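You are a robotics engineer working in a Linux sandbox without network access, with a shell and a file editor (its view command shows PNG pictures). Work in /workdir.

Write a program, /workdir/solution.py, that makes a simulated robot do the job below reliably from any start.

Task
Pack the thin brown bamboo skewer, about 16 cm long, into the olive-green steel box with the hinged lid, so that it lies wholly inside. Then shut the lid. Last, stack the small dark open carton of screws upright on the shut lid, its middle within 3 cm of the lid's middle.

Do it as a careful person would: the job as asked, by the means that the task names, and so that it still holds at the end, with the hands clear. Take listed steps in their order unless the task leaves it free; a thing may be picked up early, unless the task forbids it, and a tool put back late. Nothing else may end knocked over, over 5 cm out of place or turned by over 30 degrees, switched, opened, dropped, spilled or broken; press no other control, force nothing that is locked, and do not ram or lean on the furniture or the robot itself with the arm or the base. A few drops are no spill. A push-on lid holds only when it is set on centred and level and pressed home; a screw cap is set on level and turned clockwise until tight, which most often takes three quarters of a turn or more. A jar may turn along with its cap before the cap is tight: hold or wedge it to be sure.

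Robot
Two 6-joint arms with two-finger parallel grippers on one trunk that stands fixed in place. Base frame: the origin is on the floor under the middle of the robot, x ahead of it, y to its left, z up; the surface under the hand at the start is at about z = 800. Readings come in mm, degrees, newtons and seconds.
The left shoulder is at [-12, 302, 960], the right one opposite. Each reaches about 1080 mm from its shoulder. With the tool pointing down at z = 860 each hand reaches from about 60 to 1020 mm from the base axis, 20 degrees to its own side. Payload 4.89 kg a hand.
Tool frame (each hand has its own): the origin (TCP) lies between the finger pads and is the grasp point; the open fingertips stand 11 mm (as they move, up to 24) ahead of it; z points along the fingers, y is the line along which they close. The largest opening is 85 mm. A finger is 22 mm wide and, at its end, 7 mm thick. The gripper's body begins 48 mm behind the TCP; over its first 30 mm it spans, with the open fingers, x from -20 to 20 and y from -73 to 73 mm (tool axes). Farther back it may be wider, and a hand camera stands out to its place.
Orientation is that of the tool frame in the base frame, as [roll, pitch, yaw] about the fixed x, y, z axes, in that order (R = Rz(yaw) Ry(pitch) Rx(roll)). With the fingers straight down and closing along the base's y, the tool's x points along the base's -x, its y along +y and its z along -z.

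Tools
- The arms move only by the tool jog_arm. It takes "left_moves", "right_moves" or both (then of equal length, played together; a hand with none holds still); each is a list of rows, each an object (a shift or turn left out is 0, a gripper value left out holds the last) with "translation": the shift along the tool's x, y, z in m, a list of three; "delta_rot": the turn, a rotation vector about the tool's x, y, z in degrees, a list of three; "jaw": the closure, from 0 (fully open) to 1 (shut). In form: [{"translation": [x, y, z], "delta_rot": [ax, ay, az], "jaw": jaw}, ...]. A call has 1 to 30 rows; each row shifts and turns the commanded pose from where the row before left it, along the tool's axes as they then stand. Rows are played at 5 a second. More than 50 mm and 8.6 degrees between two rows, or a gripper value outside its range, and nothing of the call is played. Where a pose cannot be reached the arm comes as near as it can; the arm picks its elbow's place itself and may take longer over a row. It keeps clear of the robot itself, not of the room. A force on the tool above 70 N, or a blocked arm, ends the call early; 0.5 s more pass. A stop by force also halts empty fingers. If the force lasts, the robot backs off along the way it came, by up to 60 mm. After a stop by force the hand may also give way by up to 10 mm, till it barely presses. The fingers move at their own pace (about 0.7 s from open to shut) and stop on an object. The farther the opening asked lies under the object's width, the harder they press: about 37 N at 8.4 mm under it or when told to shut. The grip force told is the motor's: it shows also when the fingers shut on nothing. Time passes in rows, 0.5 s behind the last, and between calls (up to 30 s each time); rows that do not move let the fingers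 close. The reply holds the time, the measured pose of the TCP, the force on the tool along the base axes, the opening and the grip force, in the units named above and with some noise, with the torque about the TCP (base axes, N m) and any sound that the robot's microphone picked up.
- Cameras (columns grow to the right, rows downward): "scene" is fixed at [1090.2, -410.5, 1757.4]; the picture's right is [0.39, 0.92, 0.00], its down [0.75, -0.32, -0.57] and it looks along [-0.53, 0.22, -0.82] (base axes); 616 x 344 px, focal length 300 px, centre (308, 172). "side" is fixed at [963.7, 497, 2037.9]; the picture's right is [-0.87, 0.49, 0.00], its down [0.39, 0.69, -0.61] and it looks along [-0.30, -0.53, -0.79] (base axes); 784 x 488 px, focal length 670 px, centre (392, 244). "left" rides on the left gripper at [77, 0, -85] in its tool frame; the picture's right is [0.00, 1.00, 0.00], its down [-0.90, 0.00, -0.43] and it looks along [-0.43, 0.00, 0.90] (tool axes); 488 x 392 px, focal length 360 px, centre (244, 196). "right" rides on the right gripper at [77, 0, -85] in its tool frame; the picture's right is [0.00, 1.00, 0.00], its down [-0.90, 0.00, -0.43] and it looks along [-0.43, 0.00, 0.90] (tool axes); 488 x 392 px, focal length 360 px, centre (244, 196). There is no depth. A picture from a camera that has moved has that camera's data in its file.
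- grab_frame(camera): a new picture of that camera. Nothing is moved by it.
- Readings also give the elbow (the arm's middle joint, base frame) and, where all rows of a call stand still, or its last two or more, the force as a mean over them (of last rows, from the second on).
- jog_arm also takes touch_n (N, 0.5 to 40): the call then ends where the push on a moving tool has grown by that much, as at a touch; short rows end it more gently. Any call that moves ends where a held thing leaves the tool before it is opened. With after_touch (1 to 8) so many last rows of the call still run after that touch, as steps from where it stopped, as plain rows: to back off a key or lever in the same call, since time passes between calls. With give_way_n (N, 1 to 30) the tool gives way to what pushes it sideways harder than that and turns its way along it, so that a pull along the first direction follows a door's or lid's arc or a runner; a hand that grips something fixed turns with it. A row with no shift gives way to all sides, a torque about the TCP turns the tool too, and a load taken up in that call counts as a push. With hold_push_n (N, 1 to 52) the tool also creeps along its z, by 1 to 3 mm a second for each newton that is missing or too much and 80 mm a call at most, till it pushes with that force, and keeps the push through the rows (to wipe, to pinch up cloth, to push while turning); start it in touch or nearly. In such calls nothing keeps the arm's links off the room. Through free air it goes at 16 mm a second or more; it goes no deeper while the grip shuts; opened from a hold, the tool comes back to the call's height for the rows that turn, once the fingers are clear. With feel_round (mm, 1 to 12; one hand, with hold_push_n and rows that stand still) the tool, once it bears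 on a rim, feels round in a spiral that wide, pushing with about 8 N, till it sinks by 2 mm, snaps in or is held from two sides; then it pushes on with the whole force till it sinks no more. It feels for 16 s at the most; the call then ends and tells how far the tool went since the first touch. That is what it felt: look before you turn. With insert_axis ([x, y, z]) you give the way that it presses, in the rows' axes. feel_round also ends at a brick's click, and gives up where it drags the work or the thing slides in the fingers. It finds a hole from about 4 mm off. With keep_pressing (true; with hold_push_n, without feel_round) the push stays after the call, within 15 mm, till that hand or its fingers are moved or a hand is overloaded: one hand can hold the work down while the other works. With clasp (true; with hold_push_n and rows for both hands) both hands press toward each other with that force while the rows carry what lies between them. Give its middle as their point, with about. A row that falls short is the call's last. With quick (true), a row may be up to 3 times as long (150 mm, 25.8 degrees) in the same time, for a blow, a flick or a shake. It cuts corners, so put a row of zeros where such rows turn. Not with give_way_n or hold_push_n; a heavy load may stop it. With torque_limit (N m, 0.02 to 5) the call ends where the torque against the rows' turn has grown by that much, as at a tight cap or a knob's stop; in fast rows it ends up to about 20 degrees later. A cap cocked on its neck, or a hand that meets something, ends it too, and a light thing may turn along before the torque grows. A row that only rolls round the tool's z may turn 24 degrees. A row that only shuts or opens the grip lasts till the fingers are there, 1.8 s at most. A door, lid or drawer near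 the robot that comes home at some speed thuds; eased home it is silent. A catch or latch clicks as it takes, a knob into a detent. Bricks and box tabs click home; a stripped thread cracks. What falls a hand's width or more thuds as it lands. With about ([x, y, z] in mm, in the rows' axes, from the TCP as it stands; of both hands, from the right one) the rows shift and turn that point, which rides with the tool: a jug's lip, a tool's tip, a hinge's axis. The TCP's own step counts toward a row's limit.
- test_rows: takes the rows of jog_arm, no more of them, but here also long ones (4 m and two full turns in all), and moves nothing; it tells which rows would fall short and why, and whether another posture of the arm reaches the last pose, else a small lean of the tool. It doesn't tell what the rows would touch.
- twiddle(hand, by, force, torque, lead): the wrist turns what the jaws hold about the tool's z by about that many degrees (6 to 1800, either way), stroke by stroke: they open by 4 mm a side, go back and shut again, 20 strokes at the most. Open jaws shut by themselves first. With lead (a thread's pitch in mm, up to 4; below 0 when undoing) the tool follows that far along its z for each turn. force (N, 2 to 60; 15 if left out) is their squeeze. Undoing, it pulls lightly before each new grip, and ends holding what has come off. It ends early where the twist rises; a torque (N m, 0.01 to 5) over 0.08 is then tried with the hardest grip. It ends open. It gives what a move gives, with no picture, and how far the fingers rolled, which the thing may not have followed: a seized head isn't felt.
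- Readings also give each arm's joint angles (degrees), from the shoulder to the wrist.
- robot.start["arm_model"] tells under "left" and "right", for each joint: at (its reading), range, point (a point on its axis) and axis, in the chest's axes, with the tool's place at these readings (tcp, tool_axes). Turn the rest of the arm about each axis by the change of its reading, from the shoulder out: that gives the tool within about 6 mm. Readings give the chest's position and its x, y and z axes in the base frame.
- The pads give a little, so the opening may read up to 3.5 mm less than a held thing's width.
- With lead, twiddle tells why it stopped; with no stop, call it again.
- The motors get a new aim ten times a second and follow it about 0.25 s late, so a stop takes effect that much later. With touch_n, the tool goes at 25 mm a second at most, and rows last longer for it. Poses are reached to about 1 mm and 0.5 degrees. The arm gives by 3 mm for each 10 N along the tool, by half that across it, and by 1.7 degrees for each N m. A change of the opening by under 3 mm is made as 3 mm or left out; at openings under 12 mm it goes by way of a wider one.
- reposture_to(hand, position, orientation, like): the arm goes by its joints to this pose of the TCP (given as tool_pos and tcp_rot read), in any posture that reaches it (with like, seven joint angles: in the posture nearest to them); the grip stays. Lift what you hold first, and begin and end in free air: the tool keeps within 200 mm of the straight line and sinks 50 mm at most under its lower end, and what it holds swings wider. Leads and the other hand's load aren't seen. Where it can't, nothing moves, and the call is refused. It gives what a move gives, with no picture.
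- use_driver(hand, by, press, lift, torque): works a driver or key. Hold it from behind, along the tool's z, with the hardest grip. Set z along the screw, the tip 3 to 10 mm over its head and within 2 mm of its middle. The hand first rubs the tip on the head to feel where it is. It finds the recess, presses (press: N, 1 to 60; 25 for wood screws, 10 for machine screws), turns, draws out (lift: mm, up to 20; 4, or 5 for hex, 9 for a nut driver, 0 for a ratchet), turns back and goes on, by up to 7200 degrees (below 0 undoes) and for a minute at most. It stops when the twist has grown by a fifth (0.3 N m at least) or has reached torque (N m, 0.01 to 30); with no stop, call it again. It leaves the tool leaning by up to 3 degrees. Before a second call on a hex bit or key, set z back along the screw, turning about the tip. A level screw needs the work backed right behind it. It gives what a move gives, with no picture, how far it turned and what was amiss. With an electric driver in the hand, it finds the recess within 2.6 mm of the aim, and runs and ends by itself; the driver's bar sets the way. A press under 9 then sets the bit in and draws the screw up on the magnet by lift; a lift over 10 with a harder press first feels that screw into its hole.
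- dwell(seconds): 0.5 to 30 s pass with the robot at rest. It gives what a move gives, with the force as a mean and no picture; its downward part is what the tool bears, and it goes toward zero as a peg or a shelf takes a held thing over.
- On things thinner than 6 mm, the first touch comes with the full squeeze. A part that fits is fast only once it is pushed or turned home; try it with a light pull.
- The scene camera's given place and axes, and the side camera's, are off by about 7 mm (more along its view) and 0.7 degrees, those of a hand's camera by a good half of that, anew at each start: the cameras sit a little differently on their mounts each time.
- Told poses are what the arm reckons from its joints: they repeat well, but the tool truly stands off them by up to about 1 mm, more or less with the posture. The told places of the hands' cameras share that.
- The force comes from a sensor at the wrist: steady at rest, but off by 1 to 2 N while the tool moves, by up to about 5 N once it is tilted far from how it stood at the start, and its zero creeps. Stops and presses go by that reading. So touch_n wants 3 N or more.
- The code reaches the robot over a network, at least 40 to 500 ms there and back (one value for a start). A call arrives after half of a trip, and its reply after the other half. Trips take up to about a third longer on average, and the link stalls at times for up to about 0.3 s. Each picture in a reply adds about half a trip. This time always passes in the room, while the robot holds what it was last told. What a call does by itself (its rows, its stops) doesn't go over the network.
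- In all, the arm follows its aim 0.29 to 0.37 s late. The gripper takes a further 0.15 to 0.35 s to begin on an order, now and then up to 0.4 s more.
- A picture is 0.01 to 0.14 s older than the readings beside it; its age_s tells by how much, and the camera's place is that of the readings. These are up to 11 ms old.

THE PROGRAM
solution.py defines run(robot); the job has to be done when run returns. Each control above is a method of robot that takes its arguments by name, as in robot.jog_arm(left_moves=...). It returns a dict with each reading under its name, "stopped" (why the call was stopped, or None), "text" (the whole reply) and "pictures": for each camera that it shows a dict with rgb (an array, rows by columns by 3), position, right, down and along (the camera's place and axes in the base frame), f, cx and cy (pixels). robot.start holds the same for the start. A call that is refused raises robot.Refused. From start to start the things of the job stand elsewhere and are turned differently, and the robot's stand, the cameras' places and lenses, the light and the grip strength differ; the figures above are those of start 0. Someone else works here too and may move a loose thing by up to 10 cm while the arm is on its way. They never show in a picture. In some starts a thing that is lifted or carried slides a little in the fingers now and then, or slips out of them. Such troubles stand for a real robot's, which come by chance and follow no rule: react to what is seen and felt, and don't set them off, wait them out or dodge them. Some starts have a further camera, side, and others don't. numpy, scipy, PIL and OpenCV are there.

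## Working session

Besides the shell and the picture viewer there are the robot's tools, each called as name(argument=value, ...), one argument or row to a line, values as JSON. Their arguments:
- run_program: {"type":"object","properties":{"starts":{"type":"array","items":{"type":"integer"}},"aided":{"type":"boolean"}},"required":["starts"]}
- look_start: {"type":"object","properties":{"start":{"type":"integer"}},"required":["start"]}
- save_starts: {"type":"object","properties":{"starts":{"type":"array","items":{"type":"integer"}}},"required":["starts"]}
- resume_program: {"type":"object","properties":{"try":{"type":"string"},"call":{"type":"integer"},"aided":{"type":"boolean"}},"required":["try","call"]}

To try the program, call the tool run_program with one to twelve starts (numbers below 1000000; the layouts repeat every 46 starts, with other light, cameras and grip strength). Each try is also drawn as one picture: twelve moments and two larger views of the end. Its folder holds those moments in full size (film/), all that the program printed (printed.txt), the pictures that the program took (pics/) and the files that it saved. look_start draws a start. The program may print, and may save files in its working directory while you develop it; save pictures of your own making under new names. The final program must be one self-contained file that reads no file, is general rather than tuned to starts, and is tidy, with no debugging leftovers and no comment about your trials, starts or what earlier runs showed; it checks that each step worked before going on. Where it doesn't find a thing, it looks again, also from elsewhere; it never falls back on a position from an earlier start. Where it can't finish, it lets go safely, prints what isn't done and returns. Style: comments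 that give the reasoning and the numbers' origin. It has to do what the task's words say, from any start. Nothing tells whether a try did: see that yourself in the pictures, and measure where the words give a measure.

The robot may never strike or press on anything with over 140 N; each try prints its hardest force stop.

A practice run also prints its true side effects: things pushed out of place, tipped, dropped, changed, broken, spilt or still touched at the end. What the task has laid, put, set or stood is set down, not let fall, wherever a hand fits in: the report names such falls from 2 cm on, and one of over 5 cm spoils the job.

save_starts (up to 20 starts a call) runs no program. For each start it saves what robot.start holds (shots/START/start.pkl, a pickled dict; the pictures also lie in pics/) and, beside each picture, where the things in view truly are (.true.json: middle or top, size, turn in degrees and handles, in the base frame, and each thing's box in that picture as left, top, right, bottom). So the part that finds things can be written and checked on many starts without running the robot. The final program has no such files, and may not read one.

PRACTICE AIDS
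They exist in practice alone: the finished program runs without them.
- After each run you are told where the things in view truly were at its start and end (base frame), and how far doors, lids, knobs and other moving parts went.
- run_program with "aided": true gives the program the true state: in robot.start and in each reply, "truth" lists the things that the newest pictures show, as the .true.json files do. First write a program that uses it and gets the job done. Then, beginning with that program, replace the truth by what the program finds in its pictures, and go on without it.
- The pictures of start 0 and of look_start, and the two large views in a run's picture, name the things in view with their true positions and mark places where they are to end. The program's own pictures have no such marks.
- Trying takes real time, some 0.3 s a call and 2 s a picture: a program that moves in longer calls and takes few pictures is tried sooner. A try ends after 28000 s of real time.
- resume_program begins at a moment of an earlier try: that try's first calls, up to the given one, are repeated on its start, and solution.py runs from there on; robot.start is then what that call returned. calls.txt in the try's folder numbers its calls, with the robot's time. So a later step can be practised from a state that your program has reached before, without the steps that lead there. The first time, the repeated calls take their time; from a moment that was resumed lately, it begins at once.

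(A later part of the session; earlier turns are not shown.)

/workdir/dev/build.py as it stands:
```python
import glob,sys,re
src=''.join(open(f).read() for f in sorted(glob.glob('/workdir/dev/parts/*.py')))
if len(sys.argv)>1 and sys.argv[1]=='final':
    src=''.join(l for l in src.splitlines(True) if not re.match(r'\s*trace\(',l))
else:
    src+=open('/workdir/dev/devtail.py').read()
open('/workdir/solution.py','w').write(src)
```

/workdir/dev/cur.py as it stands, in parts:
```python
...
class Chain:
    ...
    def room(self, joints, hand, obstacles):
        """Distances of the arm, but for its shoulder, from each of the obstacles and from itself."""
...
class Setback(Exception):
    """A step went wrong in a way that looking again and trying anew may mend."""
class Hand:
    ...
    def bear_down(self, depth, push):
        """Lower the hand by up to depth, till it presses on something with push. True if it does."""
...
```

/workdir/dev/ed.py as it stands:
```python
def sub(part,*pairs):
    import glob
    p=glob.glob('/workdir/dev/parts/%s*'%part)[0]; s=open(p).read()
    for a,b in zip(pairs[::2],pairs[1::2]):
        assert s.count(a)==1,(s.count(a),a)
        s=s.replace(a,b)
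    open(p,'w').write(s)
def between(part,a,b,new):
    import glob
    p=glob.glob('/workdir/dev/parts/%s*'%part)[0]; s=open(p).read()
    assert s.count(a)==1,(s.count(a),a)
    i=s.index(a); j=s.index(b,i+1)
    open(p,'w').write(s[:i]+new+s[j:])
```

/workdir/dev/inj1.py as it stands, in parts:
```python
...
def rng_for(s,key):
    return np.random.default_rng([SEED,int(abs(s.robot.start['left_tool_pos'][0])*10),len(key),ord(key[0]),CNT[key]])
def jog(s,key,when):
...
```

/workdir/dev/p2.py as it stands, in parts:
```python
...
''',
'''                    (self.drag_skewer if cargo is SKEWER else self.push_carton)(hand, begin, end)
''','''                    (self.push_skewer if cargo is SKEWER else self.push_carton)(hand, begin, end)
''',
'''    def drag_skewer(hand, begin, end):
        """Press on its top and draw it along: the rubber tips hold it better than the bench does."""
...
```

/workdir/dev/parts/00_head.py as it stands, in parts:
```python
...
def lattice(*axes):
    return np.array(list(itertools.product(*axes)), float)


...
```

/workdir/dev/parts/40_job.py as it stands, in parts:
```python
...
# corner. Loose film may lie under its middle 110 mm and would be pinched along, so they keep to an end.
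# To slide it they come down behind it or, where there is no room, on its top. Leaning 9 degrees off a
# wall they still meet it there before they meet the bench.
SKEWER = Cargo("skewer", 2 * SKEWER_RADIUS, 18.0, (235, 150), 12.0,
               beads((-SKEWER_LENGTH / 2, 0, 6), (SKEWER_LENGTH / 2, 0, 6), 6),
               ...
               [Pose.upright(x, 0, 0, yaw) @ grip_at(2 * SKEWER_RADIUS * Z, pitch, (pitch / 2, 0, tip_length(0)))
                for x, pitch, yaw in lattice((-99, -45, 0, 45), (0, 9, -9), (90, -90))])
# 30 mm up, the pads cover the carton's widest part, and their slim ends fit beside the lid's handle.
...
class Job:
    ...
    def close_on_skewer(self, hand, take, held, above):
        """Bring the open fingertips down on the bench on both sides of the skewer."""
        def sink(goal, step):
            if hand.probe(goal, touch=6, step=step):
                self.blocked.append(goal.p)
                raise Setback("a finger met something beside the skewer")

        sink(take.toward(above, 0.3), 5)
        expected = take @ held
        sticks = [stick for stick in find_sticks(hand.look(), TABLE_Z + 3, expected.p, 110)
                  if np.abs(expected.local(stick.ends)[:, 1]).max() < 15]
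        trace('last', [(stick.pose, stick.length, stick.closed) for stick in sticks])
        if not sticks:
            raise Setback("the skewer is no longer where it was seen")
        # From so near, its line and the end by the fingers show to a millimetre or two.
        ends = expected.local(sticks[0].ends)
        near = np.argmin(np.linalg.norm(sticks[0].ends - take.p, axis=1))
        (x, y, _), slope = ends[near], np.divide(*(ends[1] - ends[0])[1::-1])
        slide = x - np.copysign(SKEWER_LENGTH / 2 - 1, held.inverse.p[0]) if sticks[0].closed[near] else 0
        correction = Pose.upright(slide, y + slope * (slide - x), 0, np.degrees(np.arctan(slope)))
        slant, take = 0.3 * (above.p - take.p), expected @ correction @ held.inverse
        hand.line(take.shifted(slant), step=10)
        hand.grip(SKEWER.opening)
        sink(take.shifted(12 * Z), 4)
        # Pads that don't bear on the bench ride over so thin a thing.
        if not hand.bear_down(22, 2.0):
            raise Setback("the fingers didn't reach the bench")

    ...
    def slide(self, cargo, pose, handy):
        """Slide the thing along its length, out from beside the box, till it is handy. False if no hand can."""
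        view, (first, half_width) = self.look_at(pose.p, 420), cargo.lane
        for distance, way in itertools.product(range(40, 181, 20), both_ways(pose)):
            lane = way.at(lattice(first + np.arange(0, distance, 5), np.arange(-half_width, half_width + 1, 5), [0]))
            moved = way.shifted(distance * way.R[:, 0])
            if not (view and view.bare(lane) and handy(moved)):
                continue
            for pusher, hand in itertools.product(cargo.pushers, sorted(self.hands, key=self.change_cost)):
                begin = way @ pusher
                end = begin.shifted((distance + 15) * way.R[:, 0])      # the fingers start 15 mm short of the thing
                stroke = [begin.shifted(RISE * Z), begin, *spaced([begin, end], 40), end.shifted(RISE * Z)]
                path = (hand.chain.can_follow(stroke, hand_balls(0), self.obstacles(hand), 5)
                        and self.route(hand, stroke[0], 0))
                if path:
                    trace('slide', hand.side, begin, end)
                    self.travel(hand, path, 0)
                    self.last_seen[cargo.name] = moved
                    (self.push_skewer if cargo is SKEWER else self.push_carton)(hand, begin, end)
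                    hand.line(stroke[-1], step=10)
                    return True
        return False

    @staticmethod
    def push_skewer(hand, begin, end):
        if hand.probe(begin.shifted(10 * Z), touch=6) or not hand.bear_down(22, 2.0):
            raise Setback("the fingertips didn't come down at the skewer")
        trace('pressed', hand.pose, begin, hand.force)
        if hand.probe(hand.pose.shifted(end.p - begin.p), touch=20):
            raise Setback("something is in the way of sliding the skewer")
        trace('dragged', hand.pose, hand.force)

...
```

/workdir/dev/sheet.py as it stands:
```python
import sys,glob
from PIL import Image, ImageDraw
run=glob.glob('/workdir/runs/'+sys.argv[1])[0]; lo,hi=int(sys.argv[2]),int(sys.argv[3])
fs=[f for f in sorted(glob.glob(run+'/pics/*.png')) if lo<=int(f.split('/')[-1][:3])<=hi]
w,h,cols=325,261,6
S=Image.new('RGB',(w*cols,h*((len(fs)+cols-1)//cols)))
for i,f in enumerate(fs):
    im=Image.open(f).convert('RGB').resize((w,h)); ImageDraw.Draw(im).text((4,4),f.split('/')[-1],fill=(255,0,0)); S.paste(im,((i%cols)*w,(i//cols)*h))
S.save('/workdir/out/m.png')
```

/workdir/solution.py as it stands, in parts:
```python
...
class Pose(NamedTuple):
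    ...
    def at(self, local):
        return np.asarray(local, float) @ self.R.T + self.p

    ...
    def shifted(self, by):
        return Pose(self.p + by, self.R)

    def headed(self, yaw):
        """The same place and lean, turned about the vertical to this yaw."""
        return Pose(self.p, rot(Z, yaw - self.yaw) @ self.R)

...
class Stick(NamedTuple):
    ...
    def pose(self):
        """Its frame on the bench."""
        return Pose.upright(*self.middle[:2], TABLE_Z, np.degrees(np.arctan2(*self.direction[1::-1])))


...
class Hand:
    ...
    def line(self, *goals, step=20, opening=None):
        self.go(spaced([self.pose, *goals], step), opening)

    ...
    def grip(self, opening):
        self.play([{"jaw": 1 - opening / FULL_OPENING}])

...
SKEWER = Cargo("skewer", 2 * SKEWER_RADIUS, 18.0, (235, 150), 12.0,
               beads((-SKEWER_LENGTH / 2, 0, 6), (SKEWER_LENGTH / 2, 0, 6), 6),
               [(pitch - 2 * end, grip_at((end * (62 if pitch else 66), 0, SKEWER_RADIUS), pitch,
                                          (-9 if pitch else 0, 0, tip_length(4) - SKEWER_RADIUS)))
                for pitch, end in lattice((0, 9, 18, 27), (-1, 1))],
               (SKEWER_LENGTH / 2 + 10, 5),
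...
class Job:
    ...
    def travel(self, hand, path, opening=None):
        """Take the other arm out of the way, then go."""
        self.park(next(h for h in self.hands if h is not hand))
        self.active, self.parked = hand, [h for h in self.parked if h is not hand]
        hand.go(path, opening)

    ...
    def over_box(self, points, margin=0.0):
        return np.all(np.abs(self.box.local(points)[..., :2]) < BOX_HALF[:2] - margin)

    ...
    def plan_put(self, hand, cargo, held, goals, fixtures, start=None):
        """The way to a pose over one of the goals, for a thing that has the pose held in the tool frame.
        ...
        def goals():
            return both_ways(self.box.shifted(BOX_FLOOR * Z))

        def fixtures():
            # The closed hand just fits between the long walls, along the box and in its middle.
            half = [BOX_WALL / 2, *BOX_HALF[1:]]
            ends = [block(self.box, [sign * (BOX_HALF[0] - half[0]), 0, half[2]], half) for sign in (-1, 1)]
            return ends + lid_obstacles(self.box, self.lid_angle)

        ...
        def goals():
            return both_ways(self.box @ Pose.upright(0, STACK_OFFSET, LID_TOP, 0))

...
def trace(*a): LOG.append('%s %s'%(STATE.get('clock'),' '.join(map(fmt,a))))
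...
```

```bash
cd /workdir && cut -c1-200 runs/052_start56234/log.txt | sed 's/ box \[.*//' | head -40
```

```text
88.2   pic 0 left sk [396.0, 230.0, 802.0] -79.0
88.2 box (488.1 231.1 800.0|0 0 -73.8) 0.97 105.00
91.8   pic 1 left sk [396.0, 230.0, 802.0] -79.0
91.8 sticks [[(396.2 223.7 800.0|0 0 -78.7) 138 [True True]]]
95.3   pic 2 left sk [396.0, 230.0, 802.0] -79.0
101.7   pic 3 left sk [396.0, 230.0, 802.0] -79.0
101.7 slide left (368.7 319.2 827.6|180 9 -168.7) (387.3 226.0 827.6|180 9 -168.7)
118.0 pressed (368.8 320.4 822.4|180 9 -168.8) (368.7 319.2 827.6|180 9 -168.7) [0.1 0.4 5.1]
128.0   pic 4 left sk [401.0, 208.0, 802.0] -79.0
128.0 box (491.4 230.4 800.0|0 0 -74.1) 1.00 105.00
139.6   pic 5 left sk [401.0, 208.0, 802.0] -79.0
139.6 sticks [[(400.7 205.8 800.0|0 0 -78.6) 148 [True True]]]
143.8   pic 6 left sk [401.0, 208.0, 802.0] -79.0
151.3   pic 7 left sk [401.0, 208.0, 802.0] -79.0
151.3 slide left (373.0 301.2 827.6|-180 9 -168.6) (387.8 227.7 827.6|-180 9 -168.6)
165.9 pressed (374.6 301.1 823.3|180 9 -168.4) (373.0 301.2 827.6|-180 9 -168.6) [-2.   0.9  4.1]
177.2   pic 8 left sk [403.0, 198.0, 802.0] -79.0
177.2 box (490.2 230.9 800.0|0 0 -74.1) 0.85 105.00
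187.4   pic 9 left sk [403.0, 198.0, 802.0] -79.0
187.4 sticks [[(403.2 194.6 800.0|0 0 -78.5) 146 [True True]]]
193.4   pic 10 left sk [403.0, 198.0, 802.0] -79.0
204.7   pic 11 left sk [403.0, 198.0, 802.0] -79.0
204.7 slide left (375.3 289.9 827.6|180 -9 11.5) (386.3 236.0 827.6|180 -9 11.5)
227.5 pressed (375.4 290.2 823.4|180 -9 11.7) (375.3 289.9 827.6|180 -9 11.5) [-1.2  0.9  4.4]
243.4   pic 12 left sk [406.0, 183.0, 802.0] -79.0
243.4 box (491.1 230.6 800.0|0 0 -74.0) 1.00 105.00
247.6   pic 13 left sk [406.0, 183.0, 802.0] -79.0
247.6 sticks [[(406.9 179.6 800.0|0 0 -78.7) 146 [True True]]]
250.9   pic 14 left sk [406.0, 183.0, 802.0] -79.0
257.0   pic 15 left sk [406.0, 183.0, 802.0] -79.0
257.0 slide left (379.4 275.0 827.6|180 -9 11.3) (390.2 221.1 827.6|180 -9 11.3)
273.5 pressed (381.2 275.6 824.3|180 -9 11.3) (379.4 275.0 827.6|180 -9 11.3) [-1.8  0.3  3.7]
281.0   pic 16 left sk [406.0, 182.0, 802.0] -79.0
281.0 box (489.8 230.9 800.0|0 0 -74.1) 0.98 105.00
284.1   pic 17 left sk [406.0, 182.0, 802.0] -79.0
284.1 sticks [[(405.8 179.4 800.0|0 0 -78.8) 148 [True True]]]
287.2   pic 18 left sk [406.0, 182.0, 802.0] -79.0
293.0   pic 19 left sk [406.0, 182.0, 802.0] -79.0
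293.0 slide left (378.4 274.9 827.6|180 -9 11.2) (389.1 220.9 827.6|180 -9 11.2)
310.4 pressed (379.9 275.2 823.9|-180 -9 11.0) (378.4 274.9 827.6|180 -9 11.2) [-1.   1.2  4.3]
```

```bash
cd /workdir && cut -c1-200 runs/052_start56234/log.txt | sed 's/ box \[.*//' | sed -n 40,75p; python3 dev/sheet.py 052_start56234 52 110
```

```text
310.4 pressed (379.9 275.2 823.9|-180 -9 11.0) (378.4 274.9 827.6|180 -9 11.2) [-1.   1.2  4.3]
321.0   pic 20 left sk [410.0, 163.0, 802.0] -79.0
321.0 box (490.2 229.8 800.0|0 0 -74.1) 0.96 105.00
327.8   pic 21 left sk [410.0, 163.0, 802.0] -79.0
327.8 sticks [[(411.5 160.7 800.0|0 0 -79.0) 147 [True True]] [(379.4 65.1 800.0|0 0 -90.0) 66 [True True]]]
336.6   pic 22 left sk [410.0, 163.0, 802.0] -79.0
336.6 relay (600.0 0.0 800.0|0 0 0.0)
336.6 take right (423.1 101.3 826.4|180 -18 101.0) (-60.5 0.0 26.4|180 -18 0.0)
353.5   pic 23 right sk [410.0, 163.0, 802.0] -79.0
353.5 last [[(415.0 142.6 800.0|0 0 100.9) 114.00 [True False]]]
365.9 width 4.10
369.6    !! [] stopped in row 8 (right hand): the held thing left the tool; the commanded pose is now the measured one
381.1   pic 24 right sk [397.0, 137.0, 802.0] -79.0
381.1 box (489.2 232.8 800.0|0 0 -74.2) 0.99 105.00
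387.4   pic 25 right sk [397.0, 137.0, 802.0] -79.0
387.4 sticks [[(402.2 126.9 800.0|0 0 100.9) 125 [True False]]]
392.7   pic 26 right sk [397.0, 137.0, 802.0] -79.0
392.7 sticks [[(399.1 128.2 800.0|0 0 -79.1) 140 [True True]]]
392.7 take right (411.6 63.4 824.8|180 0 -79.1) (66.0 0.0 24.8|180 0 0.0)
404.7   pic 27 right sk [397.0, 137.0, 802.0] -79.0
404.7 last [[(399.3 129.5 800.0|0 0 -79.0) 131.00 [False True]]]
415.6 width 4.10
421.6   pic 28 right sk [497.0, 202.0, 1041.0] -74.0
421.6 refit (491.2 235.1 800.0|0 0 -74.4) 1.00 105.00
433.6 touch (509.0 171.7 829.9|180 -0 -74.3) (509.0 171.5 828.8|180 0 -74.4)
445.0   pic 29 right sk [492.0, 232.0, 806.0] -74.0
445.0 sticks [[(496.5 233.1 800.0|0 0 -74.1) 156 [True True]] [(381.2 169.1 800.0|0 0 89.7) 60 [True True]]]
447.4   pic 30 right sk [492.0, 232.0, 806.0] -74.0
447.4 box (495.8 230.6 800.0|0 0 -73.7) 1.00 105.00
447.4 swing left [1 30 0 0]
458.6   pic 31 left sk [492.0, 232.0, 806.0] -74.0
458.6 refit (493.2 227.0 800.0|0 0 -74.0) 1.00 105.00
458.6    test every row is in reach
465.0 width 7.90 [ 0.2 -0.9  2.9]
479.7 swung (455.5 217.1 928.6|-178 -0 -73.5) (456.6 218.3 932.5|180 0 -73.8) [ 0.  -0.4  1. ]
484.9   pic 32 left sk [496.0, 234.0, 806.0] -74.0
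```

```bash
cd /workdir/dev && cat > p3.py <<'E'
from ed import *
sub('40',
'''# To slide it they come down behind it or, where there is no room, on its top. Leaning 9 degrees off a
# wall they still meet it there before they meet the bench.
''','''# To slide it they press on its top, as far back as there is room. Leaning 9 degrees off a wall, they
# still meet it before they meet the bench.
''',
'lattice((-99, -45, 0, 45), (0, 9, -9), (90, -90))','lattice((-45, 0, 45), (0, 9, -9), (90, -90))',
'''not hand.bear_down(22, 2.0):
            raise Setback("the fingertips didn't come down at the skewer")''','''not hand.bear_down(16, 2.0):
            raise Setback("the fingertips didn't come down on the skewer")''',
'def push_skewer','def drag_skewer','self.push_skewer','self.drag_skewer',
'''      # the fingers start 15 mm short of the thing''','''      # at first the thing lags''')
E
python3 p3.py && python3 build.py
```

```text
(no output)
```

resume_program(
  try="050_start56234",
  call=39,
  aided=true,
)

```text
start 56234: the program ran to its end; ended at 421 s after 149 calls; force stops 0; side effects: none; picture: runs/053_start56234/film.png
truly, at the start (base frame, mm): long bamboo skewer middle [896.0, -34.0, 802.0], turned -51.0 degrees; steel battery box middle [491.0, 230.0, 842.0], turned -74.0 degrees; battery box lid middle [571.0, 252.0, 949.0], turned to 105.0 degrees (shut 0.0, open 105.0); box of wood screws middle [491.0, -143.0, 826.0], turned -90.0 degrees; flight battery middle [685.0, 300.0, 814.0], turned -90.0 degrees
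truly, at the end (base frame, mm): long bamboo skewer middle [487.0, 233.0, 806.0], turned -74.0 degrees; steel battery box middle [489.0, 233.0, 842.0], turned -75.0 degrees; battery box lid middle [487.0, 232.0, 890.0], turned to -0.0 degrees (shut 0.0, open 105.0); box of wood screws middle [506.0, 235.0, 917.0], turned -75.0 degrees
truly, parts that move: battery box lid turns from 0 (shut) to 105 (open) degrees: 105 at the start, -0 to 105 on the way, -0 at the end; front left motor turns from 0 (shut) to 360 (open) degrees: -0 at the start, -0 to -0 on the way, -0 at the end; flight camera turns from 0 (shut) to 50 (open) degrees: 17 at the start, 17 to 17 on the way, 17 at the end; pitch stick turns from -26 (shut) to 26 (open) degrees: 0 at the start, 0 to 0 on the way, 0 at the end; front right motor turns from 0 (shut) to 360 (open) degrees: -0 at the start, -0 to -0 on the way, -0 at the end; quadcopter battery connector turns from -10 (shut) to 60 (open) degrees: -0 at the start, -0 to -0 on the way, -0 at the end
Done: the skewer is packed, the lid shut and the carton stacked on it.
```

```bash
cd /workdir && cut -c1-200 runs/053_start56234/log.txt | sed 's/ box \[.*//' | head -40
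```

```text
88.2   pic 0 left sk [396.0, 230.0, 802.0] -79.0
88.2 box (488.1 231.1 800.0|0 0 -73.8) 0.95 105.00
91.7   pic 1 left sk [396.0, 230.0, 802.0] -79.0
91.7 sticks [[(396.3 223.5 800.0|0 0 -78.7) 138 [True True]]]
95.0   pic 2 left sk [396.0, 230.0, 802.0] -79.0
101.4   pic 3 left sk [396.0, 230.0, 802.0] -79.0
101.4 slide left (379.4 266.1 827.6|180 -9 11.3) (398.0 172.9 827.6|180 -9 11.3)
118.3 pressed (380.4 266.9 826.8|-180 -9 11.1) (379.4 266.1 827.6|180 -9 11.3) [-0.4  0.6  4.2]
124.0 dragged (400.0 172.4 826.4|-180 -9 11.1) [-0.5  0.7  0.8]
129.2   pic 4 left sk [405.0, 210.0, 802.0] -79.0
129.2 sticks [[(405.7 208.2 800.0|0 0 -78.6) 148 [True True]] [(377.4 172.0 800.0|0 0 91.0) 55 [True True]]]
132.8   pic 5 left sk [405.0, 210.0, 802.0] -79.0
138.9   pic 6 left sk [405.0, 210.0, 802.0] -79.0
138.9 slide left (388.7 250.7 827.6|180 -9 11.4) (403.5 177.1 827.6|180 -9 11.4)
153.6 pressed (389.1 250.9 826.9|180 -9 11.3) (388.7 250.7 827.6|180 -9 11.4) [-0.1  0.5  4.5]
158.3 dragged (403.2 178.0 826.5|180 -9 11.3) [-0.7  1.3  0.7]
164.2   pic 7 left sk [411.0, 198.0, 802.0] -79.0
164.2 sticks [[(411.9 196.1 800.0|0 0 -78.6) 145 [True True]]]
167.6   pic 8 left sk [411.0, 198.0, 802.0] -79.0
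173.6   pic 9 left sk [411.0, 198.0, 802.0] -79.0
173.6 slide left (394.9 238.6 827.6|180 -9 11.4) (405.8 184.7 827.6|180 -9 11.4)
188.5 pressed (396.1 239.2 827.1|180 -9 11.4) (394.9 238.6 827.6|180 -9 11.4) [-1.   1.3  4.4]
192.2 dragged (406.3 186.1 826.5|180 -9 11.4) [-0.2  0.6  0.9]
197.3   pic 10 left sk [417.0, 185.0, 802.0] -79.0
197.3 sticks [[(417.8 184.1 800.0|0 0 -78.6) 148 [True True]]]
200.7   pic 11 left sk [417.0, 185.0, 802.0] -79.0
206.5   pic 12 left sk [417.0, 185.0, 802.0] -79.0
206.5 slide left (400.8 226.6 827.6|180 -9 11.4) (411.7 172.7 827.6|180 -9 11.4)
222.9 pressed (401.5 227.5 826.9|-180 -9 11.3) (400.8 226.6 827.6|180 -9 11.4) [-1.9  0.8  6.4]
226.5 dragged (412.2 174.6 826.4|-179 -9 11.3) [-1.4  3.   8.1]
232.3   pic 13 left sk [426.0, 161.0, 802.0] -79.0
232.3 sticks [[(427.2 156.2 800.0|0 0 -78.6) 140 [False True]]]
233.8   pic 14 left sk [426.0, 161.0, 802.0] -79.0
233.8 sticks [[(428.8 148.8 800.0|0 0 -78.7) 126 [False True]]]
235.8   pic 15 left sk [426.0, 161.0, 802.0] -79.0
235.8 sticks [[(426.7 159.5 800.0|0 0 -78.6) 147 [True True]]]
239.6   pic 16 left sk [426.0, 161.0, 802.0] -79.0
239.6 relay (600.0 0.0 800.0|0 0 0.0)
239.6 take left (439.4 96.4 826.4|180 -27 101.4) (-64.3 0.0 26.4|180 -27 0.0)
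249.7   pic 17 left sk [426.0, 161.0, 802.0] -79.0
```

```bash
cd /workdir/dev && cat > p4.py <<'E'
from ed import *
sub('40',
'''# To slide it they press on its top, as far back as there is room. Leaning 9 degrees off a wall, they
# still meet it before they meet the bench.
''','''# To slide it they press on its top, as far back as there is room. Near a wall they lean off it, but as
# little as they can, since a slanting tip squeezes it out; past 9 degrees they would meet the bench first.
''',
'for x, pitch, yaw in lattice((-45, 0, 45), (0, 9, -9), (90, -90))','for pitch, x, yaw in lattice((0, 4, -4, 9, -9), (-45, 0, 45), (90, -90))')
E
python3 p4.py && cat > inj2.py <<'E'

# ---- fault injection: the skewer leaves the fingers near the box
_put=Job.put; DONE=[]
def put(s,hand,cargo,held,goals,fixtures):
    if cargo is SKEWER and not DONE and s.over_box(goals()[0].p):
        DONE.append(1)
        rng=np.random.default_rng([SEED,int(abs(s.robot.start['left_tool_pos'][0])*10)])
        _,path=s.plan_put(hand,cargo,held,goals(),fixtures()); s.travel(hand,path)
        now=hand.pose@held
        for _ in range(30):
            want=np.array([rng.uniform(-50,50),rng.choice(YS)+rng.uniform(-10,10),0])
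            p=s.box.at(want)
            if p[0]>EDGE(s)+35: break
        up=hand.pose.shifted((1075-now.p[2])*Z)
        hand.line(up,up.shifted((p-now.p)*[1,1,0]).headed(up.yaw+rng.uniform(-10,10)))
        trace('INJECT drop',want.round())
        hand.grip(14)
        raise Setback('injected drop')
    return _put(s,hand,cargo,held,goals,fixtures)
Job.put=put
def EDGE(s): return FIRST[0]-518
FIRST=[]
_fs=Job.find_skewer
def fs(s):
    p=_fs(s); FIRST.append(p.p[0]); return p
Job.find_skewer=fs
Job.leave=_leave
E
cat > mkinj.sh <<'E'
cd /workdir/dev && python3 build.py && echo "$2" >> /workdir/solution.py && cat $1 >> /workdir/solution.py && python3 -c "import ast;ast.parse(open('/workdir/solution.py').read())"
E
sh mkinj.sh inj2.py "SEED=1; YS=(-105,-85,115,135,160)"
```

```text
(no output)
```

run_program(
  starts=[1,3,5,6,8,11,13,15,16,18,21,24],
  aided=true,
)

```text
start 1: the program ran to its end; ended at 227 s after 98 calls; force stops 0; side effects: none; picture: runs/054_start1/film.png
truly, at the start (base frame, mm): long bamboo skewer middle [896.0, -134.0, 802.0], turned -51.0 degrees; steel battery box middle [466.0, 106.0, 842.0], turned 122.0 degrees; battery box lid middle [396.0, 62.0, 949.0], turned to 105.0 degrees (shut 0.0, open 105.0); box of wood screws middle [508.0, -159.0, 826.0], turned -90.0 degrees
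truly, at the end (base frame, mm): long bamboo skewer middle [467.0, 107.0, 806.0], turned 122.0 degrees; steel battery box middle [467.0, 107.0, 842.0], turned 122.0 degrees; battery box lid middle [469.0, 108.0, 890.0], turned to -0.0 degrees (shut 0.0, open 105.0); box of wood screws middle [451.0, 98.0, 917.0], turned 122.0 degrees; anticlockwise spare propeller middle [430.0, -560.0, 803.0], turned -96.0 degrees; clockwise spare propeller middle [490.0, -560.0, 803.0], turned -78.0 degrees; marker pen middle [430.0, 760.0, 809.0], turned -80.0 degrees
truly, parts that move: battery box lid turns from 0 (shut) to 105 (open) degrees: 105 at the start, -0 to 105 on the way, -0 at the end; front left motor turns from 0 (shut) to 360 (open) degrees: -0 at the start, -0 to -0 on the way, -0 at the end; flight camera turns from 0 (shut) to 50 (open) degrees: 17 at the start, 17 to 17 on the way, 17 at the end; front right motor turns from 0 (shut) to 360 (open) degrees: -0 at the start, -0 to -0 on the way, -0 at the end; quadcopter battery connector turns from -10 (shut) to 60 (open) degrees: -0 at the start, -0 to -0 on the way, -0 at the end
Setback: injected drop.
Done: the skewer is packed, the lid shut and the carton stacked on it.

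start 3: the program ran to its end; ended at 413 s after 160 calls; force stops 0; side effects: none; picture: runs/054_start3/film.png
truly, at the start (base frame, mm): long bamboo skewer middle [946.0, -34.0, 802.0], turned -51.0 degrees; steel battery box middle [550.0, 212.0, 842.0], turned 6.0 degrees; battery box lid middle [542.0, 295.0, 949.0], turned to 105.0 degrees (shut 0.0, open 105.0); box of wood screws middle [494.0, -94.0, 826.0], turned -90.0 degrees; anticlockwise spare propeller middle [480.0, -460.0, 803.0], turned -96.0 degrees; clockwise spare propeller middle [540.0, -460.0, 803.0], turned -78.0 degrees; flight battery middle [640.0, -460.0, 814.0], turned -90.0 degrees; purple battery plug middle [640.0, -589.0, 804.0], turned 0.0 degrees; red lead of the purple battery middle [651.0, -536.0, 804.0]
truly, at the end (base frame, mm): long bamboo skewer middle [552.0, 210.0, 806.0], turned -173.0 degrees; steel battery box middle [550.0, 211.0, 842.0], turned 6.0 degrees; battery box lid middle [551.0, 208.0, 890.0], turned to -0.0 degrees (shut 0.0, open 105.0); box of wood screws middle [550.0, 228.0, 917.0], turned 6.0 degrees
truly, parts that move: battery box lid turns from 0 (shut) to 105 (open) degrees: 105 at the start, -0 to 105 on the way, -0 at the end; front left motor turns from 0 (shut) to 360 (open) degrees: -0 at the start, -0 to -0 on the way, -0 at the end; rear left motor turns from 0 (shut) to 360 (open) degrees: 0 at the start, 0 to 0 on the way, 0 at the end; flight camera turns from 0 (shut) to 50 (open) degrees: 17 at the start, 17 to 17 on the way, 17 at the end; pitch stick turns from -26 (shut) to 26 (open) degrees: 0 at the start, 0 to 0 on the way, 0 at the end; quadcopter battery connector turns from -10 (shut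) to 60 (open) degrees: -0 at the start, -0 to -0 on the way, -0 at the end; throttle stick turns from -26 (shut) to 26 (open) degrees: -26 at the start, -26 to -26 on the way, -26 at the end
Setback: injected drop.
Setback: something is in the way of sliding the skewer.
Done: the skewer is packed, the lid shut and the carton stacked on it.

start 5: the program ran to its end; ended at 1523 s after 620 calls; force stops 0; side effects: skewer was dropped, not set down; long bamboo skewer was let fall 23 cm into its place; picture: runs/054_start5/film.png
truly, at the start (base frame, mm): long bamboo skewer middle [846.0, -34.0, 802.0], turned -51.0 degrees; steel battery box middle [472.0, 473.0, 842.0], turned -88.0 degrees; battery box lid middle [555.0, 476.0, 949.0], turned to 105.0 degrees (shut 0.0, open 105.0); box of wood screws middle [415.0, -244.0, 826.0], turned -90.0 degrees; radio transmitter middle [669.0, 560.0, 818.0], turned -90.0 degrees; flight battery middle [635.0, 300.0, 814.0], turned -90.0 degrees; blue battery plug middle [635.0, 171.0, 804.0], turned 0.0 degrees
truly, at the end (base frame, mm): long bamboo skewer middle [665.0, 532.0, 838.0], turned 108.0 degrees; steel battery box middle [472.0, 473.0, 842.0], turned -88.0 degrees; battery box lid middle [555.0, 476.0, 949.0], turned to 105.0 degrees (shut 0.0, open 105.0); box of wood screws middle [415.0, -244.0, 826.0], turned -90.0 degrees; purple battery plug middle [540.0, -589.0, 804.0], turned 0.0 degrees
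truly, parts that move: battery box lid turns from 0 (shut) to 105 (open) degrees: 105 at the start, 105 to 105 on the way, 105 at the end; front left motor turns from 0 (shut) to 360 (open) degrees: -0 at the start, -0 to -0 on the way, -0 at the end; flight camera turns from 0 (shut) to 50 (open) degrees: 17 at the start, 17 to 17 on the way, 17 at the end; arming switch slides from 0 (shut) to 10 (open) mm: 0 at the start, 0 to 0 on the way, 0 at the end; pitch stick turns from -26 (shut) to 26 (open) degrees: 0 at the start, 0 to 0 on the way, 0 at the end; beeper switch slides from 0 (shut) to 10 (open) mm: 0 at the start, 0 to 0 on the way, 0 at the end; throttle stick turns from -26 (shut) to 26 (open) degrees: -26 at the start, -26 to -26 on the way, -26 at the end; radio power switch slides from 0 (shut) to 10 (open) mm: 0 at the start, 0 to 0 on the way, 0 at the end
Setback: injected drop.
Setback: the skewer was not found.
Setback: the skewer was not found.
Setback: the skewer was not found.
Setback: the skewer was not found.
Setback: the skewer was not found.
Setback: the skewer was not found.
Setback: the skewer was not found.
Setback: the skewer was not found.
Setback: the skewer was not found.
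Setback: the skewer was not found.
Setback: the skewer was not found.
Setback: the skewer was not found.
Setback: the skewer was not found.
Setback: the skewer was not found.
Setback: the skewer was not found.
Setback: the skewer was not found.
Setback: the skewer was not found.
Setback: the skewer was not found.
Setback: the skewer was not found.
Not done, because the skewer was not found: pack the skewer, shut the lid, stack the carton.

start 6: the program ran to its end; ended at 341 s after 132 calls; force stops 0; side effects: none; picture: runs/054_start6/film.png
truly, at the start (base frame, mm): long bamboo skewer middle [946.0, -84.0, 802.0], turned -51.0 degrees; steel battery box middle [561.0, 180.0, 842.0], turned -100.0 degrees; battery box lid middle [643.0, 166.0, 949.0], turned to 105.0 degrees (shut 0.0, open 105.0); box of wood screws middle [584.0, -231.0, 826.0], turned -90.0 degrees; arming switch middle [729.0, 470.0, 840.0], slid to 0.0 (shut 0.0, open 10.0); pitch stick middle [773.0, 467.0, 851.0], turned to 0.0 degrees (shut -26.0, open 26.0); flight battery middle [735.0, 250.0, 814.0], turned -90.0 degrees; radio power switch middle [777.0, 515.0, 840.0], slid to 0.0 (shut 0.0, open 10.0); beeper switch middle [729.0, 560.0, 840.0], slid to 0.0 (shut 0.0, open 10.0); throttle stick middle [764.0, 553.0, 849.0], turned to -26.0 degrees (shut -26.0, open 26.0)
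truly, at the end (base frame, mm): long bamboo skewer middle [561.0, 183.0, 806.0], turned -100.0 degrees; steel battery box middle [560.0, 180.0, 842.0], turned -100.0 degrees; battery box lid middle [558.0, 180.0, 890.0], turned to -0.0 degrees (shut 0.0, open 105.0); box of wood screws middle [578.0, 175.0, 917.0], turned -100.0 degrees; anticlockwise spare propeller middle [480.0, -510.0, 803.0], turned -96.0 degrees
truly, parts that move: battery box lid turns from 0 (shut) to 105 (open) degrees: 105 at the start, -0 to 105 on the way, -0 at the end; arming switch slides from 0 (shut) to 10 (open) mm: 0 at the start, 0 to 0 on the way, 0 at the end; pitch stick turns from -26 (shut) to 26 (open) degrees: 0 at the start, 0 to 0 on the way, 0 at the end; radio power switch slides from 0 (shut) to 10 (open) mm: 0 at the start, 0 to 0 on the way, 0 at the end; beeper switch slides from 0 (shut) to 10 (open) mm: 0 at the start, 0 to 0 on the way, 0 at the end; throttle stick turns from -26 (shut) to 26 (open) degrees: -26 at the start, -26 to -26 on the way, -26 at the end; front left motor turns from 0 (shut) to 360 (open) degrees: -0 at the start, -0 to -0 on the way, -0 at the end; flight camera turns from 0 (shut) to 50 (open) degrees: 17 at the start, 17 to 17 on the way, 17 at the end
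Setback: injected drop.
Done: the skewer is packed, the lid shut and the carton stacked on it.

start 8: the program ran to its end; ended at 346 s after 147 calls; force stops 0; side effects: none; picture: runs/054_start8/film.png
truly, at the start (base frame, mm): long bamboo skewer middle [846.0, -134.0, 802.0], turned -51.0 degrees; steel battery box middle [489.0, -66.0, 842.0], turned 163.0 degrees; battery box lid middle [464.0, -145.0, 949.0], turned to 105.0 degrees (shut 0.0, open 105.0); box of wood screws middle [560.0, -280.0, 826.0], turned -90.0 degrees; flight battery middle [540.0, -560.0, 814.0], turned -90.0 degrees; clockwise spare propeller middle [440.0, -560.0, 803.0], turned -78.0 degrees; flight battery middle [640.0, -560.0, 814.0], turned -90.0 degrees; anticlockwise spare propeller middle [380.0, -560.0, 803.0], turned -96.0 degrees; red lead of the purple battery middle [551.0, -635.0, 804.0]; black lead of the purple battery middle [561.0, -635.0, 803.0]; red lead of the green battery middle [651.0, -635.0, 804.0]; charger go key middle [772.0, -600.0, 855.0], slid to -0.0 (shut 0.0, open 2.0); purple battery plug middle [540.0, -688.0, 804.0], turned 0.0 degrees
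truly, at the end (base frame, mm): long bamboo skewer middle [490.0, -60.0, 806.0], turned 164.0 degrees; steel battery box middle [489.0, -60.0, 842.0], turned 163.0 degrees; battery box lid middle [490.0, -58.0, 890.0], turned to -0.0 degrees (shut 0.0, open 105.0); box of wood screws middle [486.0, -76.0, 917.0], turned 163.0 degrees; anticlockwise spare propeller middle [380.0, -560.0, 803.0], turned -96.0 degrees; clockwise spare propeller middle [440.0, -560.0, 803.0], turned -78.0 degrees; flight battery middle [540.0, -560.0, 814.0], turned -90.0 degrees; marker pen middle [380.0, 760.0, 809.0], turned -80.0 degrees
truly, parts that move: battery box lid turns from 0 (shut) to 105 (open) degrees: 105 at the start, -0 to 105 on the way, -0 at the end; charger go key slides from 0 (shut) to 2 (open) mm: -0 at the start, -0 to -0 on the way, -0 at the end; front left motor turns from 0 (shut) to 360 (open) degrees: -0 at the start, -0 to -0 on the way, -0 at the end; flight camera turns from 0 (shut) to 50 (open) degrees: 17 at the start, 17 to 17 on the way, 17 at the end; arming switch slides from 0 (shut) to 10 (open) mm: 0 at the start, 0 to 0 on the way, 0 at the end; pitch stick turns from -26 (shut) to 26 (open) degrees: 0 at the start, 0 to 0 on the way, 0 at the end; radio power switch slides from 0 (shut) to 10 (open) mm: 0 at the start, 0 to 0 on the way, 0 at the end; throttle stick turns from -26 (shut) to 26 (open) degrees: -26 at the start, -26 to -26 on the way, -26 at the end
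Setback: injected drop.
Done: the skewer is packed, the lid shut and the carton stacked on it.

start 11: the program ran to its end; ended at 1425 s after 575 calls; force stops 0; side effects: skewer is still touched; skewer was dropped, not set down; long bamboo skewer was let fall 86 cm into its place; picture: runs/054_start11/film.png
truly, at the start (base frame, mm): long bamboo skewer middle [896.0, -34.0, 802.0], turned -51.0 degrees; steel battery box middle [517.0, -33.0, 842.0], turned 30.0 degrees; battery box lid middle [475.0, 39.0, 949.0], turned to 105.0 degrees (shut 0.0, open 105.0); box of wood screws middle [421.0, -277.0, 826.0], turned -90.0 degrees
truly, at the end (base frame, mm): long bamboo skewer middle [5.0, 130.0, 142.0], turned 26.0 degrees; steel battery box middle [517.0, -33.0, 842.0], turned 30.0 degrees; battery box lid middle [475.0, 39.0, 949.0], turned to 105.0 degrees (shut 0.0, open 105.0); box of wood screws middle [421.0, -277.0, 826.0], turned -90.0 degrees
truly, parts that move: battery box lid turns from 0 (shut) to 105 (open) degrees: 105 at the start, 105 to 105 on the way, 105 at the end; front left motor turns from 0 (shut) to 360 (open) degrees: -0 at the start, -0 to -0 on the way, -0 at the end; rear left motor turns from 0 (shut) to 360 (open) degrees: 0 at the start, 0 to 0 on the way, 0 at the end; charger go key slides from 0 (shut) to 2 (open) mm: -0 at the start, -0 to -0 on the way, -0 at the end; flight camera turns from 0 (shut) to 50 (open) degrees: 17 at the start, 17 to 17 on the way, 17 at the end; pitch stick turns from -26 (shut) to 26 (open) degrees: 0 at the start, 0 to 0 on the way, 0 at the end; quadcopter battery connector turns from -10 (shut) to 60 (open) degrees: -0 at the start, -0 to -0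 on the way, -0 at the end; front right motor turns from 0 (shut) to 360 (open) degrees: -0 at the start, -0 to -0 on the way, -0 at the end
Setback: injected drop.
Setback: the skewer was not found.
Setback: the skewer was not found.
Setback: the skewer was not found.
Setback: the skewer was not found.
Setback: the skewer was not found.
Setback: the skewer was not found.
Setback: the skewer was not found.
Setback: the skewer was not found.
Setback: the skewer was not found.
Setback: the skewer was not found.
Setback: the skewer was not found.
Setback: the skewer was not found.
Setback: the skewer was not found.
Setback: the skewer was not found.
Setback: the skewer was not found.
Setback: the skewer was not found.
Setback: the skewer was not found.
Setback: the skewer was not found.
Setback: the skewer was not found.
Not done, because the skewer was not found: pack the skewer, shut the lid, stack the carton.

start 13: the program ran to its end; ended at 362 s after 176 calls; force stops 0; side effects: none; picture: runs/054_start13/film.png
truly, at the start (base frame, mm): long bamboo skewer middle [896.0, -84.0, 802.0], turned -51.0 degrees; steel battery box middle [507.0, 412.0, 842.0], turned -90.0 degrees; battery box lid middle [590.0, 413.0, 949.0], turned to 105.0 degrees (shut 0.0, open 105.0); box of wood screws middle [596.0, -146.0, 826.0], turned -90.0 degrees
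truly, at the end (base frame, mm): long bamboo skewer middle [513.0, 408.0, 806.0], turned 94.0 degrees; steel battery box middle [511.0, 410.0, 842.0], turned -86.0 degrees; battery box lid middle [509.0, 410.0, 890.0], turned to -0.0 degrees (shut 0.0, open 105.0); box of wood screws middle [529.0, 411.0, 917.0], turned -86.0 degrees; anticlockwise spare propeller middle [430.0, -510.0, 803.0], turned -96.0 degrees; clockwise spare propeller middle [490.0, -510.0, 803.0], turned -78.0 degrees
truly, parts that move: battery box lid turns from 0 (shut) to 105 (open) degrees: 105 at the start, -0 to 105 on the way, -0 at the end; pitch stick turns from -26 (shut) to 26 (open) degrees: 0 at the start, 0 to 0 on the way, -0 at the end; beeper switch slides from 0 (shut) to 10 (open) mm: 0 at the start, 0 to 0 on the way, 0 at the end; throttle stick turns from -26 (shut) to 26 (open) degrees: -26 at the start, -26 to -26 on the way, -26 at the end; radio power switch slides from 0 (shut) to 10 (open) mm: 0 at the start, 0 to 0 on the way, 0 at the end; front left motor turns from 0 (shut) to 360 (open) degrees: -0 at the start, -0 to -0 on the way, -0 at the end; rear left motor turns from 0 (shut) to 360 (open) degrees: 0 at the start, 0 to 0 on the way, 0 at the end; board holder thumbscrew turns from 0 (shut) to 300 (open) degrees: 300 at the start, 300 to 300 on the way, 300 at the end
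Setback: injected drop.
Setback: the fingers didn't reach the bench.
Setback: the skewer is no longer where it was seen.
Done: the skewer is packed, the lid shut and the carton stacked on it.

start 15: the program ran to its end; ended at 1533 s after 596 calls; force stops 0; side effects: skewer on the floor; picture: runs/054_start15/film.png
truly, at the start (base frame, mm): long bamboo skewer middle [946.0, -34.0, 802.0], turned -51.0 degrees; steel battery box middle [509.0, 4.0, 842.0], turned -11.0 degrees; battery box lid middle [524.0, 86.0, 949.0], turned to 105.0 degrees (shut 0.0, open 105.0); box of wood screws middle [670.0, -139.0, 826.0], turned -90.0 degrees
truly, at the end (base frame, mm): long bamboo skewer middle [355.0, 207.0, 2.0], turned 166.0 degrees; steel battery box middle [510.0, 3.0, 842.0], turned -11.0 degrees; battery box lid middle [526.0, 85.0, 949.0], turned to 105.0 degrees (shut 0.0, open 105.0); box of wood screws middle [670.0, -139.0, 826.0], turned -90.0 degrees
truly, parts that move: battery box lid turns from 0 (shut) to 105 (open) degrees: 105 at the start, 104.9 to 105 on the way, 105 at the end; front left motor turns from 0 (shut) to 360 (open) degrees: -0 at the start, -0 to -0 on the way, -0 at the end; rear left motor turns from 0 (shut) to 360 (open) degrees: 0 at the start, 0 to 0 on the way, 0 at the end; charger go key slides from 0 (shut) to 2 (open) mm: -0 at the start, -0 to -0 on the way, -0 at the end; flight camera turns from 0 (shut) to 50 (open) degrees: 17 at the start, 17 to 17 on the way, 17 at the end; pitch stick turns from -26 (shut) to 26 (open) degrees: 0 at the start, 0 to 0 on the way, 0 at the end
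Setback: injected drop.
Setback: the skewer was not found.
Setback: the skewer was not found.
Setback: the skewer was not found.
Setback: the skewer was not found.
Setback: the skewer was not found.
Setback: the skewer was not found.
Setback: the skewer was not found.
Setback: the skewer was not found.
Setback: the skewer was not found.
Setback: the skewer was not found.
Setback: the skewer was not found.
Setback: the skewer was not found.
Setback: the skewer was not found.
Setback: the skewer was not found.
Setback: the skewer was not found.
Setback: the skewer was not found.
Setback: the skewer was not found.
Setback: the skewer was not found.
Setback: the skewer was not found.
Not done, because the skewer was not found: pack the skewer, shut the lid, stack the carton.

start 16: the program ran to its end; ended at 334 s after 135 calls; force stops 0; side effects: none; picture: runs/054_start16/film.png
truly, at the start (base frame, mm): long bamboo skewer middle [846.0, -34.0, 802.0], turned -51.0 degrees; steel battery box middle [471.0, 19.0, 842.0], turned 93.0 degrees; battery box lid middle [388.0, 15.0, 949.0], turned to 105.0 degrees (shut 0.0, open 105.0); box of wood screws middle [435.0, -193.0, 826.0], turned -90.0 degrees; blue battery plug middle [635.0, 171.0, 804.0], turned 0.0 degrees; red lead of the blue battery middle [646.0, 224.0, 804.0]; black lead of the blue battery middle [656.0, 225.0, 803.0]; flight battery middle [635.0, 300.0, 814.0], turned -90.0 degrees; front left propeller middle [809.0, 207.0, 835.0], turned -90.0 degrees; flight battery middle [540.0, -460.0, 814.0], turned -90.0 degrees; front left motor middle [809.0, 207.0, 827.0], turned to -0.0 degrees (shut 0.0, open 360.0); clockwise spare propeller middle [440.0, -460.0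, 803.0], turned -78.0 degrees
truly, at the end (base frame, mm): long bamboo skewer middle [473.0, 14.0, 806.0], turned 93.0 degrees; steel battery box middle [474.0, 20.0, 842.0], turned 94.0 degrees; battery box lid middle [476.0, 20.0, 890.0], turned to -0.0 degrees (shut 0.0, open 105.0); box of wood screws middle [456.0, 19.0, 917.0], turned 94.0 degrees; purple battery plug middle [540.0, -589.0, 804.0], turned 0.0 degrees
truly, parts that move: battery box lid turns from 0 (shut) to 105 (open) degrees: 105 at the start, -0 to 105 on the way, -0 at the end; front left motor turns from 0 (shut) to 360 (open) degrees: -0 at the start, -0 to -0 on the way, -0 at the end; rear left motor turns from 0 (shut) to 360 (open) degrees: 0 at the start, 0 to 0 on the way, 0 at the end; flight camera turns from 0 (shut) to 50 (open) degrees: 17 at the start, 17 to 17 on the way, 17 at the end; charger go key slides from 0 (shut) to 2 (open) mm: -0 at the start, -0 to -0 on the way, -0 at the end
Setback: injected drop.
Done: the skewer is packed, the lid shut and the carton stacked on it.

start 18: the program ran to its end; ended at 280 s after 125 calls; force stops 0; side effects: none; picture: runs/054_start18/film.png
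truly, at the start (base frame, mm): long bamboo skewer middle [846.0, -84.0, 802.0], turned -51.0 degrees; steel battery box middle [423.0, 328.0, 842.0], turned -134.0 degrees; battery box lid middle [482.0, 270.0, 949.0], turned to 105.0 degrees (shut 0.0, open 105.0); box of wood screws middle [503.0, -346.0, 826.0], turned -90.0 degrees; beeper switch middle [629.0, 560.0, 840.0], slid to 0.0 (shut 0.0, open 10.0); throttle stick middle [664.0, 553.0, 849.0], turned to -26.0 degrees (shut -26.0, open 26.0); arming switch middle [629.0, 470.0, 840.0], slid to 0.0 (shut 0.0, open 10.0); pitch stick middle [673.0, 467.0, 851.0], turned to 0.0 degrees (shut -26.0, open 26.0); radio power switch middle [677.0, 515.0, 840.0], slid to 0.0 (shut 0.0, open 10.0); radio transmitter middle [669.0, 510.0, 818.0], turned -90.0 degrees
truly, at the end (base frame, mm): long bamboo skewer middle [443.0, 263.0, 806.0], turned 53.0 degrees; steel battery box middle [442.0, 263.0, 842.0], turned -127.0 degrees; battery box lid middle [441.0, 264.0, 890.0], turned to -0.0 degrees (shut 0.0, open 105.0); box of wood screws middle [457.0, 253.0, 917.0], turned -127.0 degrees; anticlockwise spare propeller middle [380.0, -510.0, 803.0], turned -96.0 degrees; clockwise spare propeller middle [440.0, -510.0, 803.0], turned -78.0 degrees; purple battery plug middle [540.0, -638.0, 804.0], turned 0.0 degrees
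truly, parts that move: battery box lid turns from 0 (shut) to 105 (open) degrees: 105 at the start, -0 to 105 on the way, -0 at the end; beeper switch slides from 0 (shut) to 10 (open) mm: 0 at the start, 0 to 0 on the way, 0 at the end; throttle stick turns from -26 (shut) to 26 (open) degrees: -26 at the start, -26 to -26 on the way, -26 at the end; arming switch slides from 0 (shut) to 10 (open) mm: 0 at the start, 0 to 0 on the way, 0 at the end; pitch stick turns from -26 (shut) to 26 (open) degrees: 0 at the start, 0 to 0 on the way, 0 at the end; radio power switch slides from 0 (shut) to 10 (open) mm: 0 at the start, 0 to 0 on the way, 0 at the end; front left motor turns from 0 (shut) to 360 (open) degrees: -0 at the start, -0 to -0 on the way, -0 at the end; rear left motor turns from 0 (shut) to 360 (open) degrees: 0 at the start, 0 to 0 on the way, 0 at the end
Setback: injected drop.
Setback: something is in the way of sliding the skewer.
Done: the skewer is packed, the lid shut and the carton stacked on it.

start 21: the program ran to its end; ended at 285 s after 126 calls; force stops 0; side effects: none; picture: runs/054_start21/film.png
truly, at the start (base frame, mm): long bamboo skewer middle [946.0, -34.0, 802.0], turned -51.0 degrees; steel battery box middle [569.0, 176.0, 842.0], turned 88.0 degrees; battery box lid middle [486.0, 179.0, 949.0], turned to 105.0 degrees (shut 0.0, open 105.0); box of wood screws middle [515.0, -263.0, 826.0], turned -90.0 degrees; arming switch middle [729.0, 520.0, 840.0], slid to 0.0 (shut 0.0, open 10.0); pitch stick middle [773.0, 517.0, 851.0], turned to 0.0 degrees (shut -26.0, open 26.0); flight battery middle [735.0, 300.0, 814.0], turned -90.0 degrees; radio power switch middle [777.0, 565.0, 840.0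], slid to 0.0 (shut 0.0, open 10.0); beeper switch middle [729.0, 610.0, 840.0], slid to 0.0 (shut 0.0, open 10.0); throttle stick middle [764.0, 603.0, 849.0], turned to -26.0 degrees (shut -26.0, open 26.0); radio transmitter middle [769.0, 560.0, 818.0], turned -90.0 degrees; red lead of the blue battery middle [746.0, 224.0, 804.0]; black lead of the blue battery middle [756.0, 225.0, 803.0]
truly, at the end (base frame, mm): long bamboo skewer middle [571.0, 176.0, 806.0], turned -92.0 degrees; steel battery box middle [569.0, 176.0, 842.0], turned 88.0 degrees; battery box lid middle [571.0, 176.0, 890.0], turned to -0.0 degrees (shut 0.0, open 105.0); box of wood screws middle [552.0, 176.0, 917.0], turned 88.0 degrees
truly, parts that move: battery box lid turns from 0 (shut) to 105 (open) degrees: 105 at the start, -0 to 105 on the way, -0 at the end; arming switch slides from 0 (shut) to 10 (open) mm: 0 at the start, 0 to 0 on the way, 0 at the end; pitch stick turns from -26 (shut) to 26 (open) degrees: 0 at the start, 0 to 0 on the way, 0 at the end; radio power switch slides from 0 (shut) to 10 (open) mm: 0 at the start, 0 to 0 on the way, 0 at the end; beeper switch slides from 0 (shut) to 10 (open) mm: 0 at the start, 0 to 0 on the way, 0 at the end; throttle stick turns from -26 (shut) to 26 (open) degrees: -26 at the start, -26 to -26 on the way, -26 at the end; front left motor turns from 0 (shut) to 360 (open) degrees: -0 at the start, -0 to -0 on the way, -0 at the end; rear left motor turns from 0 (shut) to 360 (open) degrees: 0 at the start, 0 to 0 on the way, 0 at the end
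Setback: injected drop.
Setback: what the hand held has slipped out.
Done: the skewer is packed, the lid shut and the carton stacked on it.

start 24: the program ran to its end; ended at 238 s after 102 calls; force stops 0; side effects: none; picture: runs/054_start24/film.png
truly, at the start (base frame, mm): long bamboo skewer middle [896.0, -34.0, 802.0], turned -51.0 degrees; steel battery box middle [560.0, 40.0, 842.0], turned 13.0 degrees; battery box lid middle [541.0, 121.0, 949.0], turned to 105.0 degrees (shut 0.0, open 105.0); box of wood screws middle [414.0, -209.0, 826.0], turned -90.0 degrees; flight battery middle [685.0, 300.0, 814.0], turned -90.0 degrees; blue battery plug middle [685.0, 171.0, 804.0], turned 0.0 degrees; red lead of the blue battery middle [696.0, 224.0, 804.0]; black lead of the blue battery middle [706.0, 225.0, 803.0]; flight battery middle [590.0, -460.0, 814.0], turned -90.0 degrees; clockwise spare propeller middle [490.0, -460.0, 803.0], turned -78.0 degrees; anticlockwise spare propeller middle [430.0, -460.0, 803.0], turned -96.0 degrees
truly, at the end (base frame, mm): long bamboo skewer middle [561.0, 38.0, 806.0], turned 14.0 degrees; steel battery box middle [560.0, 38.0, 842.0], turned 14.0 degrees; battery box lid middle [561.0, 36.0, 890.0], turned to -0.0 degrees (shut 0.0, open 105.0); box of wood screws middle [557.0, 56.0, 917.0], turned 13.0 degrees
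truly, parts that move: battery box lid turns from 0 (shut) to 105 (open) degrees: 105 at the start, -0 to 105 on the way, -0 at the end; front left motor turns from 0 (shut) to 360 (open) degrees: -0 at the start, -0 to -0 on the way, -0 at the end; rear left motor turns from 0 (shut) to 360 (open) degrees: 0 at the start, 0 to 0 on the way, 0 at the end; pitch stick turns from -26 (shut) to 26 (open) degrees: 0 at the start, 0 to 0 on the way, 0 at the end; flight camera turns from 0 (shut) to 50 (open) degrees: 17 at the start, 17 to 17 on the way, 17 at the end
Setback: what the hand held has slipped out.
Setback: injected drop.
Done: the skewer is packed, the lid shut and the carton stacked on it.
```

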